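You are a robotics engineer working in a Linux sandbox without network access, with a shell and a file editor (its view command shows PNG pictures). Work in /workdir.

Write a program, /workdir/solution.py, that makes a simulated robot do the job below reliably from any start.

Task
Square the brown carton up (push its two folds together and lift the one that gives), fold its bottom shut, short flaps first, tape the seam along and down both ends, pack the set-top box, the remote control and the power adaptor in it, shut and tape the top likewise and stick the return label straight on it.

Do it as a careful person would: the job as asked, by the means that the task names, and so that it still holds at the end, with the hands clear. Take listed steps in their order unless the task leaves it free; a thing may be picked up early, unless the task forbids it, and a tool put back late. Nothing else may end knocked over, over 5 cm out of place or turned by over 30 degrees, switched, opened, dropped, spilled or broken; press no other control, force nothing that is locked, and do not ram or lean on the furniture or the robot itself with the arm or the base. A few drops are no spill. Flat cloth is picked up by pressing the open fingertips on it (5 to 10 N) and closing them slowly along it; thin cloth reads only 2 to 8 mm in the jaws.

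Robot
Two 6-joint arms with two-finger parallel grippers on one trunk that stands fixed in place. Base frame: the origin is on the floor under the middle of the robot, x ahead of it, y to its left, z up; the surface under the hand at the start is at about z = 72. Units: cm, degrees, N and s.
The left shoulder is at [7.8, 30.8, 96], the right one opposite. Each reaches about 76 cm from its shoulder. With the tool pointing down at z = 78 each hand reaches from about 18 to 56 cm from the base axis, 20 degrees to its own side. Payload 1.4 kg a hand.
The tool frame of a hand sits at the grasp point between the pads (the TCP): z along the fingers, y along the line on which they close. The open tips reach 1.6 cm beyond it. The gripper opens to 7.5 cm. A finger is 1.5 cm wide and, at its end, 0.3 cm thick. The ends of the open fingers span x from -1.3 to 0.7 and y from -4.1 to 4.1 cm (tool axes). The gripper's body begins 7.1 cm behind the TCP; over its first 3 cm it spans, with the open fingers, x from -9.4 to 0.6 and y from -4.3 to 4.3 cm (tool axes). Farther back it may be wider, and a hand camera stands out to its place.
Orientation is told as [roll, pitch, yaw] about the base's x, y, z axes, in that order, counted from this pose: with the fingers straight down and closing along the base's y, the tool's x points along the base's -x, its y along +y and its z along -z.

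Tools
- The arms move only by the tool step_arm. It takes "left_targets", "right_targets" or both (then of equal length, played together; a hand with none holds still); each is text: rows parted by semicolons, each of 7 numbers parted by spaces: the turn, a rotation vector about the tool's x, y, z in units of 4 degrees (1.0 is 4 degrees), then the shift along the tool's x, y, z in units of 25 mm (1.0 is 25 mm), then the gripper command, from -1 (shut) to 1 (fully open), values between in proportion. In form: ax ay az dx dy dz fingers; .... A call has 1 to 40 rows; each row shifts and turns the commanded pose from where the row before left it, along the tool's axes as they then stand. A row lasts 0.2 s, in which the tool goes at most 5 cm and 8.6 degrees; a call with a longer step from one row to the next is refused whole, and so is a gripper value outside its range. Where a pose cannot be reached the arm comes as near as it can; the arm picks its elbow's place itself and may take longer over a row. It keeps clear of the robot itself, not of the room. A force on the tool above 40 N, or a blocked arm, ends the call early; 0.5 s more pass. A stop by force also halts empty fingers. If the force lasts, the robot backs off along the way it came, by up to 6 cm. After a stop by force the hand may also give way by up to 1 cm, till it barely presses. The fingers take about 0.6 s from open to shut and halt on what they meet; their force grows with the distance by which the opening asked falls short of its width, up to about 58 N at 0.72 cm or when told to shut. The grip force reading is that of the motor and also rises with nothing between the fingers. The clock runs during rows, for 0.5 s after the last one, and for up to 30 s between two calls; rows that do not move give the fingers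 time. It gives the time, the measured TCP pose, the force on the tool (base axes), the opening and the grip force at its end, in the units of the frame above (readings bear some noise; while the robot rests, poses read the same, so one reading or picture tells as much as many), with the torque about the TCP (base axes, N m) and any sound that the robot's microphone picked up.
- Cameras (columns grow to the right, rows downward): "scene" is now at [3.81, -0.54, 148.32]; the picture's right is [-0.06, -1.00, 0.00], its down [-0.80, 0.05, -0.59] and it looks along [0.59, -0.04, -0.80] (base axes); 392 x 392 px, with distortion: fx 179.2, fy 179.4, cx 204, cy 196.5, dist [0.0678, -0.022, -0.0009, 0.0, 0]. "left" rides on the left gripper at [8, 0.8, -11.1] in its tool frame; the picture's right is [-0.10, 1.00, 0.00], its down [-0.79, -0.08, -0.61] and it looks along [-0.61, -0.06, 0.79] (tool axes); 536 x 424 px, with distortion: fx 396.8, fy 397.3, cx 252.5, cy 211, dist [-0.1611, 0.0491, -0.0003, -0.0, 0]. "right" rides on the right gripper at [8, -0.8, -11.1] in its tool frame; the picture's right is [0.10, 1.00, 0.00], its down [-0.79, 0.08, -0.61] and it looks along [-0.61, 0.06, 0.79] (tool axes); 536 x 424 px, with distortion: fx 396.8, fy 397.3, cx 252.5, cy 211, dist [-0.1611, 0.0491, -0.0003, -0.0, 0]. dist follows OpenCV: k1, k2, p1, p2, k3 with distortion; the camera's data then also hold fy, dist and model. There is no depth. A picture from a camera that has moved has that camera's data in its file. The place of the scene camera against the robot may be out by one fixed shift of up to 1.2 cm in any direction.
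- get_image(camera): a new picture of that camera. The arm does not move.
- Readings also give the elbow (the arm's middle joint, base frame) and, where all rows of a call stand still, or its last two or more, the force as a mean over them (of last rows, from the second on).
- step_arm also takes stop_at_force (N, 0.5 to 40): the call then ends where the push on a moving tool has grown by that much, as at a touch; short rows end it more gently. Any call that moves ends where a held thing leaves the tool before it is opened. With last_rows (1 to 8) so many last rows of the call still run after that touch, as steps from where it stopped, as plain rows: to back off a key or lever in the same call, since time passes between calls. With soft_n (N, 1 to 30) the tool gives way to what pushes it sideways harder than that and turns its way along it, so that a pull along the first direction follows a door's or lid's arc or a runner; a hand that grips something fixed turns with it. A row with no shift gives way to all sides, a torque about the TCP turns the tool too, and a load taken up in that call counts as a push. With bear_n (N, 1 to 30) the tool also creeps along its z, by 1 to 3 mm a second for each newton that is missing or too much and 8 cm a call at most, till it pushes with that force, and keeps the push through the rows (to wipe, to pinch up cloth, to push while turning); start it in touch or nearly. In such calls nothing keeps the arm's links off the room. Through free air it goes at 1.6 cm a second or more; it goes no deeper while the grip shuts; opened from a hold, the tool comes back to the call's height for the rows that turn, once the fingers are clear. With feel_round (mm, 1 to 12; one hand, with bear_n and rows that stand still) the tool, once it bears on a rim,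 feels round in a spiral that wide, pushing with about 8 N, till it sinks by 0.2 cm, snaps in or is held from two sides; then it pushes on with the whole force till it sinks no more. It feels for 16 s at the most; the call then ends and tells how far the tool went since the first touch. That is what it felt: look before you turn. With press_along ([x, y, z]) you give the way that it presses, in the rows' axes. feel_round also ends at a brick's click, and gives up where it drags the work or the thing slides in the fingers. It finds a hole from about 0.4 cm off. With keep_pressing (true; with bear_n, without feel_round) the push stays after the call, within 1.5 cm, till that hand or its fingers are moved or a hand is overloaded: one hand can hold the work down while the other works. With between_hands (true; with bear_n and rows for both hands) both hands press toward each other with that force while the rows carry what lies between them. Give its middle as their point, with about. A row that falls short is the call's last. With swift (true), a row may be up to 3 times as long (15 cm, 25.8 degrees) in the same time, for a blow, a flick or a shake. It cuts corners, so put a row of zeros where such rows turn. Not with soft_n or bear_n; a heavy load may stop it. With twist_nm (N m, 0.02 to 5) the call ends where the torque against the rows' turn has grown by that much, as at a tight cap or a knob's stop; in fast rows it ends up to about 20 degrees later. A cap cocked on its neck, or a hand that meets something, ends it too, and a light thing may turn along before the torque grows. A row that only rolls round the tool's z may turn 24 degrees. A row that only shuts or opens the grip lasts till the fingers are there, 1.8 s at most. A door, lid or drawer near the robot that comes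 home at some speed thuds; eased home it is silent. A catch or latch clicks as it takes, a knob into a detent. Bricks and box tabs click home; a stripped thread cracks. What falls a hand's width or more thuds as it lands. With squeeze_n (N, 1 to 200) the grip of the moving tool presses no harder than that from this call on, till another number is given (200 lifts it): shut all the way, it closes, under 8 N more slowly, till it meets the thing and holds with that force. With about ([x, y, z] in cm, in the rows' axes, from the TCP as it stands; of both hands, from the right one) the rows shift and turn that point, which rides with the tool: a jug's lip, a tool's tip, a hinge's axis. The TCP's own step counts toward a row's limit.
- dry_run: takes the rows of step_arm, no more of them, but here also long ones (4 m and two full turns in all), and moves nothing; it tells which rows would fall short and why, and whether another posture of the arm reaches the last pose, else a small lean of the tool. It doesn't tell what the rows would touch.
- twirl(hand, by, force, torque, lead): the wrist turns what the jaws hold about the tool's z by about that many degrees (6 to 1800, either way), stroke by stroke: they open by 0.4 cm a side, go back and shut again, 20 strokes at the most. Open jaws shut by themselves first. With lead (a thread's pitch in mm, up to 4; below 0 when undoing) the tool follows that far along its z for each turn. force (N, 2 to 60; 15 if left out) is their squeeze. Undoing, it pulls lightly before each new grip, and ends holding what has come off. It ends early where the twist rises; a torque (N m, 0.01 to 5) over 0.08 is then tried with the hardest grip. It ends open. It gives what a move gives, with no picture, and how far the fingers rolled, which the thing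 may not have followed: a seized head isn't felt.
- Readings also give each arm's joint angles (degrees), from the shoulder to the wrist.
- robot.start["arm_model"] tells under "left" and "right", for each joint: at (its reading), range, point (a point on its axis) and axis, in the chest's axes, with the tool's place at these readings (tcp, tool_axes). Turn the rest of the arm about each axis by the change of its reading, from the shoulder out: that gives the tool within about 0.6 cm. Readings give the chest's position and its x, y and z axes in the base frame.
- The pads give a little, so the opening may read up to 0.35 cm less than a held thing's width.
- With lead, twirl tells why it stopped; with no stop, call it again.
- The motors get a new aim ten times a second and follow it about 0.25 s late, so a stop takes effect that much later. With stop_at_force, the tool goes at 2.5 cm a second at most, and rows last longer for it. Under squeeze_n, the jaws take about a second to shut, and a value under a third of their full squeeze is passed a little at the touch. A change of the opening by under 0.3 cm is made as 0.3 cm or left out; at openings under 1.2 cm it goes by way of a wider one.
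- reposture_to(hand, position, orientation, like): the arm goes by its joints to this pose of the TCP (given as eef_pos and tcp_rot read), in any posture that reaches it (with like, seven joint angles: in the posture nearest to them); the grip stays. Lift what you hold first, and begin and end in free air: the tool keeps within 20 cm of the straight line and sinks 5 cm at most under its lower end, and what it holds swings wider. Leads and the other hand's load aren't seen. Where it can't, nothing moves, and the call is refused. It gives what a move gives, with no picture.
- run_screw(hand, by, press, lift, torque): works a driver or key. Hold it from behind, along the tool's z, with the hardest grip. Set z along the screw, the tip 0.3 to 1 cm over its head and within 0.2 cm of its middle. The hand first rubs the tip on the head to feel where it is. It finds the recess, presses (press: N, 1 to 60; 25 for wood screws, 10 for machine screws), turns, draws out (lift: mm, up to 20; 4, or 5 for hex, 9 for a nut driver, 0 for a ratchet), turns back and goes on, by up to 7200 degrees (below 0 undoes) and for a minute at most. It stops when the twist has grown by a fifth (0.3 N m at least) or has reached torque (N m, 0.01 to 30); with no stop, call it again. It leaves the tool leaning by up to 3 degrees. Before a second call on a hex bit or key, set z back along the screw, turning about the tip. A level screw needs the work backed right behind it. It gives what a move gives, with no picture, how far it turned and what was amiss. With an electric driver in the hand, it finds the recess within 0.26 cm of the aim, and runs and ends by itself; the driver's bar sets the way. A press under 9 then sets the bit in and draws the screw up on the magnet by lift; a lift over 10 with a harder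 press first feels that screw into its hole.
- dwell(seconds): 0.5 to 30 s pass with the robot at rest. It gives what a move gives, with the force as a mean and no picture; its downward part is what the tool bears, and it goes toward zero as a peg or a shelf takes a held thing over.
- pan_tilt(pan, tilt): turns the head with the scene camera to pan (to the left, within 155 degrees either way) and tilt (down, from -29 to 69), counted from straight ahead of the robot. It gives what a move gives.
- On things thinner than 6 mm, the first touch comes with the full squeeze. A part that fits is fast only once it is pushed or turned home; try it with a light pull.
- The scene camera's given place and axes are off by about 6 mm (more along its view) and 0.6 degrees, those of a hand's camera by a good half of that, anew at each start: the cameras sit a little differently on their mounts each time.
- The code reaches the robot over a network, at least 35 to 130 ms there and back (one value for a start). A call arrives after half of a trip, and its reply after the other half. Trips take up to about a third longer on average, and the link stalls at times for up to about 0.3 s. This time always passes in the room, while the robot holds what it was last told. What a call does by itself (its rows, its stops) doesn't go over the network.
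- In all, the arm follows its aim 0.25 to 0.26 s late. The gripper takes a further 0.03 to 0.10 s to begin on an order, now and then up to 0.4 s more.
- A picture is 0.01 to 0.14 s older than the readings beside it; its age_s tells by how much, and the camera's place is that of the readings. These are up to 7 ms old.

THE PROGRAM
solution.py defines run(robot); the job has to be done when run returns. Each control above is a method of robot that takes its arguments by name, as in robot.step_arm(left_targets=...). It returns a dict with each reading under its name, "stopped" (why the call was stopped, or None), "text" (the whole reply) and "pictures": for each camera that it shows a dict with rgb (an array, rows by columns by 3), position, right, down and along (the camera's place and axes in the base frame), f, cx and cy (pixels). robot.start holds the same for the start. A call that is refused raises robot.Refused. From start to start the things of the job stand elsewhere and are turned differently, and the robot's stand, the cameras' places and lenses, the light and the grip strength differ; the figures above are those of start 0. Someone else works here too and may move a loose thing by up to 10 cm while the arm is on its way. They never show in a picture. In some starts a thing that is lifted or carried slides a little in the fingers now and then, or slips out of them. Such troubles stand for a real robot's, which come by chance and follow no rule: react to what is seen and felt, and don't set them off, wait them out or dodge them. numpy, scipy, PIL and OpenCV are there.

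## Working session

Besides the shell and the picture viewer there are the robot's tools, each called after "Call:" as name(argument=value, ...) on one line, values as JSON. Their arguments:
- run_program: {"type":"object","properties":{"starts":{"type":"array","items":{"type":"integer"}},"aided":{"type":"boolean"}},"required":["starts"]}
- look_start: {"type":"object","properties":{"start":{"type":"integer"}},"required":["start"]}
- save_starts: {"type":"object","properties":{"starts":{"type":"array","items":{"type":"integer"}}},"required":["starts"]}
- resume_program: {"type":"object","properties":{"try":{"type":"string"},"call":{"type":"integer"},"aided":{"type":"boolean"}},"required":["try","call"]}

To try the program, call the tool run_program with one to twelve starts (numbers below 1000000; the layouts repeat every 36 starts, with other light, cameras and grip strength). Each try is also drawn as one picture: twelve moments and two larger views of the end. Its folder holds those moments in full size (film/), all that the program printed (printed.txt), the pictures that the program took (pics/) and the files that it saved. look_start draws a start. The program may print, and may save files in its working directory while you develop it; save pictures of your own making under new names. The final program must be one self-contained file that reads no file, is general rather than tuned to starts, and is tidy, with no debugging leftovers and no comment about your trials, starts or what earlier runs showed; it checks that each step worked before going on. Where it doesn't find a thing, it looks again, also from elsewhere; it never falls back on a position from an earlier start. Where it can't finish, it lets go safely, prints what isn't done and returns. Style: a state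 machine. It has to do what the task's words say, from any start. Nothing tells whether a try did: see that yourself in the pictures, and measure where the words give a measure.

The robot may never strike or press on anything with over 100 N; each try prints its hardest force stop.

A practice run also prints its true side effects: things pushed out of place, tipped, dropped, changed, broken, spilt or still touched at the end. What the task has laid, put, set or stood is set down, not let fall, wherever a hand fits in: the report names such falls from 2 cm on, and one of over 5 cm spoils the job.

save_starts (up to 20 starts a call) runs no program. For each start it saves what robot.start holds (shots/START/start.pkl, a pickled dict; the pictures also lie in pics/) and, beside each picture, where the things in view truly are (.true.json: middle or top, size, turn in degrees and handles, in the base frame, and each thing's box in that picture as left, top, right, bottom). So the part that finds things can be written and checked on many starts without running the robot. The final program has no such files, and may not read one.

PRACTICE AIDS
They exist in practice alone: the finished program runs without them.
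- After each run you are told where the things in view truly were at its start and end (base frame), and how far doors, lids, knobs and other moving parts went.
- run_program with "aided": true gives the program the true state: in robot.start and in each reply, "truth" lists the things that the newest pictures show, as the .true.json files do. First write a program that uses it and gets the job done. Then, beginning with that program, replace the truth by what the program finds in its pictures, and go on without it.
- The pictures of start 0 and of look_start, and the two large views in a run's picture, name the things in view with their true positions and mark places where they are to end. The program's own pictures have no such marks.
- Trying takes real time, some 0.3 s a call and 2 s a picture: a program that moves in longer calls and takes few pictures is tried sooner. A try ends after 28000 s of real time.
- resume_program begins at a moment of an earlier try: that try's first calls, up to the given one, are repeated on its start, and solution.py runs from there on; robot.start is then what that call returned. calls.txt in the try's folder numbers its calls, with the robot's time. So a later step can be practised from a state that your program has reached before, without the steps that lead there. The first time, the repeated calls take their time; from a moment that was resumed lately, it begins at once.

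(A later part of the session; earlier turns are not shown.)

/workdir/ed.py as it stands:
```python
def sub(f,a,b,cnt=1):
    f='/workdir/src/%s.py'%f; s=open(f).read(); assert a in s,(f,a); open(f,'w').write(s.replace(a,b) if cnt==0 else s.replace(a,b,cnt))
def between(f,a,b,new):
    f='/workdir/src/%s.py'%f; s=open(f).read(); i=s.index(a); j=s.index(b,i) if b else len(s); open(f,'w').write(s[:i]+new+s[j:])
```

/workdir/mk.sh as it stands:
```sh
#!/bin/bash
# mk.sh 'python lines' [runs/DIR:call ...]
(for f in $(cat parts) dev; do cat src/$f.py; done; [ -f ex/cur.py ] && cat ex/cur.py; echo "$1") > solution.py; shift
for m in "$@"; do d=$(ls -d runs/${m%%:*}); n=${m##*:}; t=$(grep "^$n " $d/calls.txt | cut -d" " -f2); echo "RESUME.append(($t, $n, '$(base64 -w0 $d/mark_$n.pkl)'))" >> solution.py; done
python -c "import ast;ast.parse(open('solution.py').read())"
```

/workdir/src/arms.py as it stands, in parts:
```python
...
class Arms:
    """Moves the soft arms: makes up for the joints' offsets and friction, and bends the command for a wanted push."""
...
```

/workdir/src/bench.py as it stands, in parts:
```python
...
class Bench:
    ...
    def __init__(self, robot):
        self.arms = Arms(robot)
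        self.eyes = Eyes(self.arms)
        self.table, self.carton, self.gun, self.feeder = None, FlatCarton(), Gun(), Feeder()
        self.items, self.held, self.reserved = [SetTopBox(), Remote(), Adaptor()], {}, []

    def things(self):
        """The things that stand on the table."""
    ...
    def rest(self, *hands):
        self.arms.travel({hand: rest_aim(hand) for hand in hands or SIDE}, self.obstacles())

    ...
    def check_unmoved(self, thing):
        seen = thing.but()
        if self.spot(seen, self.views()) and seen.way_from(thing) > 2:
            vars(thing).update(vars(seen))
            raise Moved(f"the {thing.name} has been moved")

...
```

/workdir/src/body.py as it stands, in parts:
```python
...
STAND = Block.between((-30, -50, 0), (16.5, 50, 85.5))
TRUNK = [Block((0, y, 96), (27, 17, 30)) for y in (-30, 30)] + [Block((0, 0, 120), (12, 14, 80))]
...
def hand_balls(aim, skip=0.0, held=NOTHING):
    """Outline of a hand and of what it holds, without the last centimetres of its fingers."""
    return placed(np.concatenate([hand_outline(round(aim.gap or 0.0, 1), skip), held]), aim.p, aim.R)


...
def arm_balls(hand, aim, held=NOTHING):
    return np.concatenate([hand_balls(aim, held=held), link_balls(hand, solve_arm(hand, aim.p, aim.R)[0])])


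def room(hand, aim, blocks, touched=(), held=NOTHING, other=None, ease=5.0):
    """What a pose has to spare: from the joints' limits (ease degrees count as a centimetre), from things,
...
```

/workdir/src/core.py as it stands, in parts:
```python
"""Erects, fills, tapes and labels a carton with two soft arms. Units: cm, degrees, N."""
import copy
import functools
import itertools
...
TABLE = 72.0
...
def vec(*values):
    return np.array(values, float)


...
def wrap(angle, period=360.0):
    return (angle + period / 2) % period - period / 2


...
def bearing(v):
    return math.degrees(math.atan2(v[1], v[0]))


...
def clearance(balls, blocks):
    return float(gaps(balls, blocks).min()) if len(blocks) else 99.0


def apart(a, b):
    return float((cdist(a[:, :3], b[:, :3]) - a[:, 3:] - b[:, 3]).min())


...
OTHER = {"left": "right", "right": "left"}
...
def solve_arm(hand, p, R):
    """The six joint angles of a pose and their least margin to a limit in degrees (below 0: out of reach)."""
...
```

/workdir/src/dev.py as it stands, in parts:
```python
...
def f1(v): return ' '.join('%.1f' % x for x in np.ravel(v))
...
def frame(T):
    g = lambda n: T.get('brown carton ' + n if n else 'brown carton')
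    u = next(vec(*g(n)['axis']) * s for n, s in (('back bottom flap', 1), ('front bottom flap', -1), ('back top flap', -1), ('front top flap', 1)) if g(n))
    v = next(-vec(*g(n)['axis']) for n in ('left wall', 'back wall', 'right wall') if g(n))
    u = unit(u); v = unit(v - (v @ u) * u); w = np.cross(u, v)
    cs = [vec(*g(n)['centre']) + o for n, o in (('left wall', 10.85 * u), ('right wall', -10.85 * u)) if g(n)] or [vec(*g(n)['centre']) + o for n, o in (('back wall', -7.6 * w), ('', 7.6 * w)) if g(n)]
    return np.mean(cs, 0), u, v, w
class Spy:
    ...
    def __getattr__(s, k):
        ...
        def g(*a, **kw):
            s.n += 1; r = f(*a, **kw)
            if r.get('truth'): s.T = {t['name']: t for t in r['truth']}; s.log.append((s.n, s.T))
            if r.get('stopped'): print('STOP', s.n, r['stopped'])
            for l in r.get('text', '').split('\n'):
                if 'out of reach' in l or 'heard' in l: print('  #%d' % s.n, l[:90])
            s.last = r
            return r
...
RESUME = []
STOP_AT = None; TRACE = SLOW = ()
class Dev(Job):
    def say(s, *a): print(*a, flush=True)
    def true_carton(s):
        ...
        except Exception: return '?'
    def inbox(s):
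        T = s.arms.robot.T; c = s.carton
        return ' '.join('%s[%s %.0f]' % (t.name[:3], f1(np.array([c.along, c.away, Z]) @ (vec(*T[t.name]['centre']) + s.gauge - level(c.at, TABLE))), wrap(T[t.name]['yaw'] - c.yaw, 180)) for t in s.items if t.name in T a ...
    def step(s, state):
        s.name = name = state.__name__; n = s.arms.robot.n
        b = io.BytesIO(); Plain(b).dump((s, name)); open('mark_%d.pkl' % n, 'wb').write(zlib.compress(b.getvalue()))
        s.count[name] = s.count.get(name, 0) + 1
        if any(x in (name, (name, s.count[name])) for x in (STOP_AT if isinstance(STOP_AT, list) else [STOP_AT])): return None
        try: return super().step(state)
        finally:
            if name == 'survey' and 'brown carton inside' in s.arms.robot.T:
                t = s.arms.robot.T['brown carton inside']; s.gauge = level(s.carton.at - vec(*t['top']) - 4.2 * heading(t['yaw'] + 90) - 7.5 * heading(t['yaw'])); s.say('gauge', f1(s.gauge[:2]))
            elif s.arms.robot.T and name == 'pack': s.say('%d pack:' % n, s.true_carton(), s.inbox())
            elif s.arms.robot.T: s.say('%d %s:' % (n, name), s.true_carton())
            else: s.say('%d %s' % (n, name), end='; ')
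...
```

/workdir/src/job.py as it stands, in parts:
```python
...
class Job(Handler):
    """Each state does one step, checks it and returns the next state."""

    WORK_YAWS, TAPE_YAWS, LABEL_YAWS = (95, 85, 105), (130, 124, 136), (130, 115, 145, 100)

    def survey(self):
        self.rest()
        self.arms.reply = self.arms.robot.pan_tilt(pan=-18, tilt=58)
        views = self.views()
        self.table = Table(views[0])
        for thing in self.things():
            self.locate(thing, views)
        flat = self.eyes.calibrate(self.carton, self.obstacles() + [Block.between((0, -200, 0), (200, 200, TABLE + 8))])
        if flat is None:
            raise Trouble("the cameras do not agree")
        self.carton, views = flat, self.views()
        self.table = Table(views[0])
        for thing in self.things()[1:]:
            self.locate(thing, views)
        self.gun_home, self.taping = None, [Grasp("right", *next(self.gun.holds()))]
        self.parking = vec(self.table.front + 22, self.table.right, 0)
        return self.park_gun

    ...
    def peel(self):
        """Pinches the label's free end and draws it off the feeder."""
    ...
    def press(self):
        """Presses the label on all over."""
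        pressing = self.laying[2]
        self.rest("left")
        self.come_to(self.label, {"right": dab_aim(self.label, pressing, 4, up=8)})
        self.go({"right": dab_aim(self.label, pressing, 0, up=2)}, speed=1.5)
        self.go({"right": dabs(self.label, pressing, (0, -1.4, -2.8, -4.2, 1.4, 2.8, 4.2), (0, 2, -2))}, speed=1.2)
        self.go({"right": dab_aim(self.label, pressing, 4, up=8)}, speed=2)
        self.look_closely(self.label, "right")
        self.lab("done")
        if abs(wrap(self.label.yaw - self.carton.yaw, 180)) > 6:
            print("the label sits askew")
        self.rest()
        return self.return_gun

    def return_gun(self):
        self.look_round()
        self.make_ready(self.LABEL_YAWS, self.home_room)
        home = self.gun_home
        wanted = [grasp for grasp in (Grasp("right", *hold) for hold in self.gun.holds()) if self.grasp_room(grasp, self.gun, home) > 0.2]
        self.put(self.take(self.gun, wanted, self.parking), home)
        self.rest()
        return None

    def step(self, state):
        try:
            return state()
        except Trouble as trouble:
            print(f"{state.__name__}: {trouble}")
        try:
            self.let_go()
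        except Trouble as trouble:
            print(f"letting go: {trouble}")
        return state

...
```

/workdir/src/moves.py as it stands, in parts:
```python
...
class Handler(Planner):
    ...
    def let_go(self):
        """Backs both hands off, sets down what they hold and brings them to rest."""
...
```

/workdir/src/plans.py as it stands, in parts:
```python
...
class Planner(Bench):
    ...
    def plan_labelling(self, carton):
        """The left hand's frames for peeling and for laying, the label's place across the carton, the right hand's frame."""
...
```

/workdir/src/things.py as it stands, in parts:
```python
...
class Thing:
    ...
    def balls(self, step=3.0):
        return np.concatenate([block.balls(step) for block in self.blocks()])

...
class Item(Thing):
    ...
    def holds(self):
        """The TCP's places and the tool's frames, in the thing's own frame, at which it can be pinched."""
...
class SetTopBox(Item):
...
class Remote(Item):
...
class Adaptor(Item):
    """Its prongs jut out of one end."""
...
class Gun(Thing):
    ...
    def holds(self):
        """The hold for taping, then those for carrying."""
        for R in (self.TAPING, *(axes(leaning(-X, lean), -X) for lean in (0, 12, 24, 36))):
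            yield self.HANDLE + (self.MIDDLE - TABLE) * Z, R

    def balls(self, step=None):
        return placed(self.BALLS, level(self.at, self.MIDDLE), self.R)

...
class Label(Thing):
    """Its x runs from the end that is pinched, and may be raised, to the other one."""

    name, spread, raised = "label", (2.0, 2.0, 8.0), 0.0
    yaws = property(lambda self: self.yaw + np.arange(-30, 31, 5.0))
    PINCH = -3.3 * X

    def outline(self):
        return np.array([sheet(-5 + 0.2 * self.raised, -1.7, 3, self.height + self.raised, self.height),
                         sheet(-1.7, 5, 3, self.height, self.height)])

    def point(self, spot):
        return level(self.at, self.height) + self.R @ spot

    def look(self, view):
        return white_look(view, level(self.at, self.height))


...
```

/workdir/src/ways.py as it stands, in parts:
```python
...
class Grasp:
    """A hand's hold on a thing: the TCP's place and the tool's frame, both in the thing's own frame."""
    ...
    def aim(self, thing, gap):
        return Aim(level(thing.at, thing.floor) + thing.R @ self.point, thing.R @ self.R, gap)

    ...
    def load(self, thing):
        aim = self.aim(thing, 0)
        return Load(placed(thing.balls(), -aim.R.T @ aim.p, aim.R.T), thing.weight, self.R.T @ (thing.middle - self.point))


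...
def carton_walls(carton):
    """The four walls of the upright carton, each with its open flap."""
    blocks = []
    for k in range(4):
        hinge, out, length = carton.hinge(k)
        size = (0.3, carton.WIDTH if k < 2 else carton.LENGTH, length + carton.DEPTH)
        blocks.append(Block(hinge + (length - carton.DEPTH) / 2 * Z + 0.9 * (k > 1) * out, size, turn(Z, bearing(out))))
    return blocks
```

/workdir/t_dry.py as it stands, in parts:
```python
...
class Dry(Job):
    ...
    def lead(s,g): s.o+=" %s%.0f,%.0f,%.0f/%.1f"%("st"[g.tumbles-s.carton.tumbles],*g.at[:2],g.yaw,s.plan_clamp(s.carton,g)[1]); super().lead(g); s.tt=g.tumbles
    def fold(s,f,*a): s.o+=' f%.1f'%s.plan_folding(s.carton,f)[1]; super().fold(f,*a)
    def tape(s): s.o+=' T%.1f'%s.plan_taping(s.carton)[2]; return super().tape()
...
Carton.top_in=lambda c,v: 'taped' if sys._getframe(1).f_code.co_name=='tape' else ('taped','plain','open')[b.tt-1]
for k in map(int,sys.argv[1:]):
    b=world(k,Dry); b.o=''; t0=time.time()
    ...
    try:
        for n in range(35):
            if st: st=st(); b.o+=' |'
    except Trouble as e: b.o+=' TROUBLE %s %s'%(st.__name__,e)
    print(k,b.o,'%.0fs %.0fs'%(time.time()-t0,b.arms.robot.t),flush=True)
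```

```bash
cd /workdir && mv ex/cur.py ex/label_trace.py && python - <<'E'
from ed import *
import re
s=open('src/job.py').read(); s=re.sub(r' *self\.lab\(.*\)\n','',s); open('src/job.py','w').write(s)
between('job','    def step(self',None,'''    def undone(self):
        """The parts of the job that are still to do."""
        carton, squared = self.carton, isinstance(self.carton, Carton)
        parts = {"square the carton up": squared, "shut and tape its bottom": squared and carton.taped,
                 **{f"pack the {item.name}": item.floor > TABLE for item in self.items},
                 "shut and tape its top": squared and carton.tumbles == 3 and carton.flaps.min() == 90,
                 "stick the label on": self.label is not None and self.label.pressed, "put the tape gun back": self.gun_home is None}
        return [part for part, done in parts.items() if not done]

    def step(self, state):
        """Runs a state. After trouble the hands let go, and the same state comes again."""
        troubles = (Trouble, self.arms.robot.Refused)
        try:
            return state()
        except troubles as trouble:
            print(f"{state.__name__}: {trouble}")
        try:
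            self.let_go()
        except troubles as trouble:
            print(f"letting go: {trouble}")
        return state

    def run(self, state):
        visits = collections.Counter()
        while state is not None and visits[state] < self.MOST_VISITS.get(state.__name__, 6):
            visits[state] += 1
            state = self.step(state)
        print("Not done: " + ", ".join(self.undone()) if self.undone() else "The carton is packed, taped and labelled.")


def run(robot):
    job = Job(robot)
    job.run(job.survey)
''')
sub('core','import copy\n','import collections\nimport copy\n')
sub('job','''(130, 115, 145, 100)
''','''(130, 115, 145, 100)
    MOST_VISITS = {"make_room": 9, "tumble": 12, "pack": 14}
''')
sub('job','''        self.gun_home, self.taping = None, [Grasp("right", *next(self.gun.holds()))]
''','''        self.taping = [Grasp("right", *next(self.gun.holds()))]
''')
sub('bench','''[SetTopBox(), Remote(), Adaptor()], {}, []
''','''[SetTopBox(), Remote(), Adaptor()], {}, []
        self.label, self.gun_home = None, None
''')
sub('things','name, spread, raised = "label", (2.0, 2.0, 8.0), 0.0','name, spread, raised, pressed = "label", (2.0, 2.0, 8.0), 0.0, False')
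sub('job','''            print("the label sits askew")
''','''            print("the label sits askew")
        self.label.pressed = True
''')
sub('job','''self.parking), home)
        self.rest()''','''self.parking), home)
        self.gun_home = None
        self.rest()''')
sub('dev','''    def inbox(s):''','''    def onlabel(s):
        T = s.arms.robot.T; L = T.get('return label')
        try: c, u, v, w = frame(T); u = u * np.sign(u @ s.carton.along)
        except Exception: return '?'
        return L and 'L[%s] y%.0f t%s' % (f1(np.array([u, np.cross(u, Z), Z]) @ (vec(*L['centre']) - c)), wrap(L['yaw'] - 90 - bearing(u), 180), L.get('tilt'))
    def inbox(s):''')
sub('dev','''            elif s.arms.robot.T: s.say(''','''            elif s.arms.robot.T and name == 'press': s.say('%d press:' % n, s.onlabel())
            elif s.arms.robot.T and name in QUIET: s.say('%d %s;' % (n, name), end=' ')
            elif s.arms.robot.T: s.say(''')
sub('dev','def say(s, *a): print(*a, flush=True)','def say(s, *a, **k): print(*a, flush=True, **k)')
sub('dev','STOP_AT = None;',"QUIET = ('park_gun', 'peel', 'stick', 'return_gun'); STOP_AT = None;")
sub('dev',"if 'out of reach' in l or 'heard' in l: print('  #%d' % s.n, l[:90])","if 'out of reach' in l: print('  #%d' % s.n, l[:5], l[50:110])\n                elif 'heard' in l and set(l[7:].split(', ')) != {'rip'}: print('#%d' % s.n, l[7:50], end='; ')")
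s=open('t_dry.py').read()
s=s.replace("    def fold(s,f","    def check_unmoved(s,t): pass\n    def peel(s): r=super().peel(); s.o+=' L%.1f'%s.plan_labelling(s.carton)[-1]; return r\n    def fold(s,f").replace('range(35)','range(45)')
s=s.replace("print(k,b.o,","print(k,b.o.replace(' |','|'),")
open('t_dry.py','w').write(s)
E
./mk.sh ""; (for k in $(seq 0 2 35); do timeout 200 python t_dry.py $k || echo "$k FAILED"; done > /tmp/d0.txt 2>&1 &) ; for k in $(seq 1 2 35); do timeout 200 python t_dry.py $k || echo "$k FAILED"; done > /tmp/d1.txt 2>&1; sleep 20; sort -n /tmp/d0.txt /tmp/d1.txt | grep "TROUBLE\|FAILED\|Error\|!" | cut -c1-330; sort -n /tmp/d0.txt /tmp/d1.txt | wc -l
```

```text
8  R12/2.5| drag8||| t39,-21,85/1.3|| f0.7 !l-3| s41,-23,124/1.1 f1.1| T1.4 R15/1.5 TROUBLE tape no free way for the right arm 17s 278s
12  R36/2.5||| t47,-13,85/0.8|| f0.7| s45,-15,130/1.3 f1.2| T1.5 R15/1.3| t49,-15,95/1.3| t45,-15,95/1.3|| L25/0.5>41,6 R0/2.5 P0.7| L25/1.0>41,6 R8/1.9 P0.8| L25/2.5>41,6 R14/1.6 P0.5|| f0.8| s45,-15,130/1.3 f1.2| T1.5 R15/1.3| TROUBLE peel the left hand finds no place to look from 14s 650s
13  R0/2.5| drag18||| t41,-15,95/1.1|| f0.8| s43,-17,124/1.3 f1.1| T1.0 R15/1.6 TROUBLE tape no free way for the right arm 10s 273s
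17  R36/2.5| drag9||| t39,-23,95/0.5|| f0.3| s43,-23,124/1.0 f0.7| T1.6 R15/1.6 !l-2| t43,-23,95/0.8| t39,-23,105/0.9|| drag4 R0/1.4 P0.7| R0/2.5 P0.8| L25/0.7>38,2 R0/2.5 P0.7|| f0.7 !l-1| s45,-15,130/1.3 f1.2| T1.5 R15/1.6| L1.1||| R36/1.9| 51s 779s
19  R12/1.1| drag7||| t39,-17,95/1.1|| f0.8 !l-3| s43,-19,130/0.9 f1.2| T1.8 R15/1.5| s41,-17,95/0.9 t45,-17,95/1.7| t41,-17,95/2.1|| drag5 R0/0.8 P0.7| R14/0.6 P0.9| L40/1.2>35,4 R14/2.5 P0.5|| f0.8| s45,-15,130/1.3 f1.2| T1.5 R15/1.5| L1.0||| R12/2.5| 18s 791s
21  R24/2.1| drag12||| t45,-17,85/1.1|| f0.5 !l-5| s45,-19,124/1.3 f1.0| T2.4 R15/1.5| t49,-17,95/1.3| t45,-17,95/1.3|| R55/0.5>41,-38 R0/2.4 P0.7| L0/2.5>41,2 R0/1.4 P0.8| L40/0.3>41,4 R14/1.7 P0.5|| f0.7| s45,-15,130/1.3 f1.2| T1.5 R15/1.5| L1.1||| R24/2.5| 42s 805s
22  R36/2.5| drag15||| t41,-23,85/1.1|| f0.3| s41,-27,124/0.6 f0.9| T1.3 R15/1.6 !l-2 TROUBLE tape no free way for the right arm 50s 284s
25  R24/2.5| drag10||| t45,-11,95/0.9|| f0.8| s45,-15,130/1.3 f1.2| T1.5 R15/1.6| t49,-15,95/1.3| t45,-15,95/1.3|| L25/1.2>41,6 R14/1.6 P0.8| L0/1.4>41,6 R8/1.9 P0.8| drag28 TROUBLE pack no free way for the right arm 13s 431s
26  R36/1.7| drag9||| t49,-11,85/0.5|| f0.7| s49,-15,130/1.3 f1.1| T1.4 R15/1.4 !l-4| t53,-7,85/1.3| t49,-13,95/1.3|| drag4 drag4 drag4 drag4 TROUBLE pack the set-top box cannot be taken 52s 361s
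28  R36/2.5| drag9||| t41,-19,85/1.3|| f0.7 !l-0| s43,-19,130/0.7 f1.2| T1.8 R15/1.4 TROUBLE tape no free way for the right arm 9s 277s
33  R12/2.5| drag15||| t39,-21,85/1.3|| f0.7 !l-3| s45,-21,124/1.3 f1.0| T1.6 R15/1.5 !l-2| t45,-21,95/1.3| t39,-21,95/1.4|| R14/1.0 P1.0| R12/0.3 P0.4| R8/0.3 P0.5|| f0.7 !l-2| s45,-15,130/1.3 f1.2| T1.5 R15/1.5| s43,-17,130/1.3 L0.9||| R12/2.5| 18s 763s
35  R36/1.9| drag9||| t45,-23,85/0.5|| f-3.9 TROUBLE fold_short the flaps are out of reach 6s 108s
34
```

```bash
cd /workdir && sort -n /tmp/d0.txt /tmp/d1.txt | grep -v "TROUBLE\|!" | awk '{print $1, $(NF-1)}' | tr '\n' ';'; sort -n /tmp/d0.txt /tmp/d1.txt | grep "^3[24] " | cut -c1-300; python - <<'E'
s=open('t_dry.py').read()
s=s.replace("for k in map(int,sys.argv[1:]):","""_tr=Arms.travel
def travel(s,goals,blocks):
    try: _tr(s,goals,blocks)
    except Trouble:
        b.dbg=(goals,blocks); raise
Arms.travel=travel
def dry(k):
    global b""").replace("    print(k,b.o","    print(k,b.o")+"""
    return b
if __name__=='__main__':
    for k in map(int,sys.argv[1:]): dry(k)
"""
open('t_dry.py','w').write(s)
E
cat > t_way.py <<'E'
from t_dry import *
for k in map(int,sys.argv[1:]):
    b=dry(k); goals,blocks=b.dbg; A=b.arms
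    for h,g in goals.items():
        o=A.balls(OTHER[h]); held=A.load[h].balls
        for n,a in (('from',A.aim[h]),('to',g)):
            q,m=solve_arm(h,a.p,a.R)
            print(h,n,f1(a.tip),'q',f1(q),'m%.0f'%m,'room %.1f'%room(h,a,blocks,held=held,other=o,ease=1.5),'own %.1f'%clearance(hand_balls(a,held=held),TRUNK),[round(clearance(arm_balls(h,a,held),[x]),1) for x in [STAND]+blocks],'other %.1f'%apart(arm_balls(h,a,held),o))
E
python t_way.py 13 28 25 | cut -c1-250
```

```text
0 10s;1 9s;2 20s;3 9s;4 15s;5 10s;6 9s;7 11s;9 25s;10 15s;11 9s;14 10s;15 11s;16 25s;18 9s;20 38s;23 18s;24 9s;27 27s;29 8s;30 14s;31 9s;13  R0/2.5| drag18||| t41,-15,95/1.1|| f0.8| s43,-17,124/1.3 f1.1| T1.0 R15/1.6 TROUBLE tape no free way for the right arm 9s 273s
right from 32.3 2.4 111.6 q 69.3 -12.5 117.2 2.7 131.6 -19.1 m46 room 1.3 own 6.0 [17.3, 19.6, 48.7, 22.6, 1.6, 18.5, 19.5, 23.7, 18.2] other 5.5
right to 36.7 -62.9 80.0 q -57.6 40.2 92.7 42.5 75.7 108.0 m10 room 2.5 own 25.0 [13.7, 6.7, 3.8, 8.9, 22.2, 51.3, 50.6, 61.2, 52.3] other 43.7
28  R36/2.5| drag9||| t41,-19,85/1.3|| f0.7 !l-0| s43,-19,130/0.7 f1.2| T1.8 R15/1.4 TROUBLE tape no free way for the right arm 9s 277s
right from 30.3 -0.9 111.6 q 68.0 -24.1 125.5 4.4 124.6 -21.7 m50 room 1.3 own 4.8 [16.1, 19.6, 57.0, 29.7, 1.6, 24.2, 17.4, 23.1, 20.3] other 6.3
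right to 42.7 -70.9 80.0 q -56.7 65.3 45.6 64.3 75.8 108.9 m9 room 2.5 own 34.8 [11.8, 6.7, 5.4, 7.4, 26.0, 48.1, 47.3, 57.6, 50.9] other 41.3
25  R24/2.5| drag10||| t45,-11,95/0.9|| f0.8| s45,-15,130/1.3 f1.2| T1.5 R15/1.6| t49,-15,95/1.3| t45,-15,95/1.3|| L25/1.2>41,6 R14/1.6 P0.8| L0/1.4>41,6 R8/1.9 P0.8| drag28 TROUBLE pack no free way for the right arm 12s 431s
right from 24.5 -50.6 95.4 q -48.0 8.0 98.0 72.0 90.0 -0.0 m16 room 2.5 own 6.3 [11.4, 23.4, 23.0, 43.0, 25.4, 23.9, 25.9, 34.0, 64.9, 57.7] other 57.3
right to 70.1 -9.6 80.5 q 11.7 77.4 28.5 30.0 68.5 3.2 m3 room 1.0 own 41.1 [9.8, 7.7, 43.3, 2.5, 1.3, 34.9, 23.1, 25.9, 15.2, 4.7] other 53.5
```

```bash
cd /workdir && cat parts && wc -l src/*.py && ls && ls runs | tail -5 && cat mk.sh && cat ed.py
```

```text
core body arms cam things eyes bench ways plans moves job
   156 src/arms.py
   121 src/bench.py
   129 src/body.py
   208 src/cam.py
   238 src/core.py
   103 src/dev.py
   117 src/eyes.py
   343 src/job.py
   185 src/moves.py
   177 src/plans.py
   313 src/things.py
   179 src/ways.py
  2269 total
cal.py
cal2.py
cal3.py
cal4.py
clr.py
conv.py
crop.py
ed.py
ex
fake.py
g1.py
id.py
kfit.py
kin0.py
last.sh
last2.py
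lay.py
lay2.py
layouts.pkl
mk.sh
mont.py
off.py
old
parts
pics
r1.py
r2.py
runs
s1.py
s2.py
s3.py
short.py
shots
solution.py
src
start0
summ.py
t_dry.py
t_find.py
t_ik.py
t_lab.py
t_plan.py
t_spot.py
t_way.py
tab.py
tipcrop.py
v
076_start14
077_start14
078_start14
079_start14
080_start14
#!/bin/bash
# mk.sh 'python lines' [runs/DIR:call ...]
(for f in $(cat parts) dev; do cat src/$f.py; done; [ -f ex/cur.py ] && cat ex/cur.py; echo "$1") > solution.py; shift
for m in "$@"; do d=$(ls -d runs/${m%%:*}); n=${m##*:}; t=$(grep "^$n " $d/calls.txt | cut -d" " -f2); echo "RESUME.append(($t, $n, '$(base64 -w0 $d/mark_$n.pkl)'))" >> solution.py; done
python -c "import ast;ast.parse(open('solution.py').read())"
def sub(f,a,b,cnt=1):
    f='/workdir/src/%s.py'%f; s=open(f).read(); assert a in s,(f,a); open(f,'w').write(s.replace(a,b) if cnt==0 else s.replace(a,b,cnt))
def between(f,a,b,new):
    f='/workdir/src/%s.py'%f; s=open(f).read(); i=s.index(a); j=s.index(b,i) if b else len(s); open(f,'w').write(s[:i]+new+s[j:])
```

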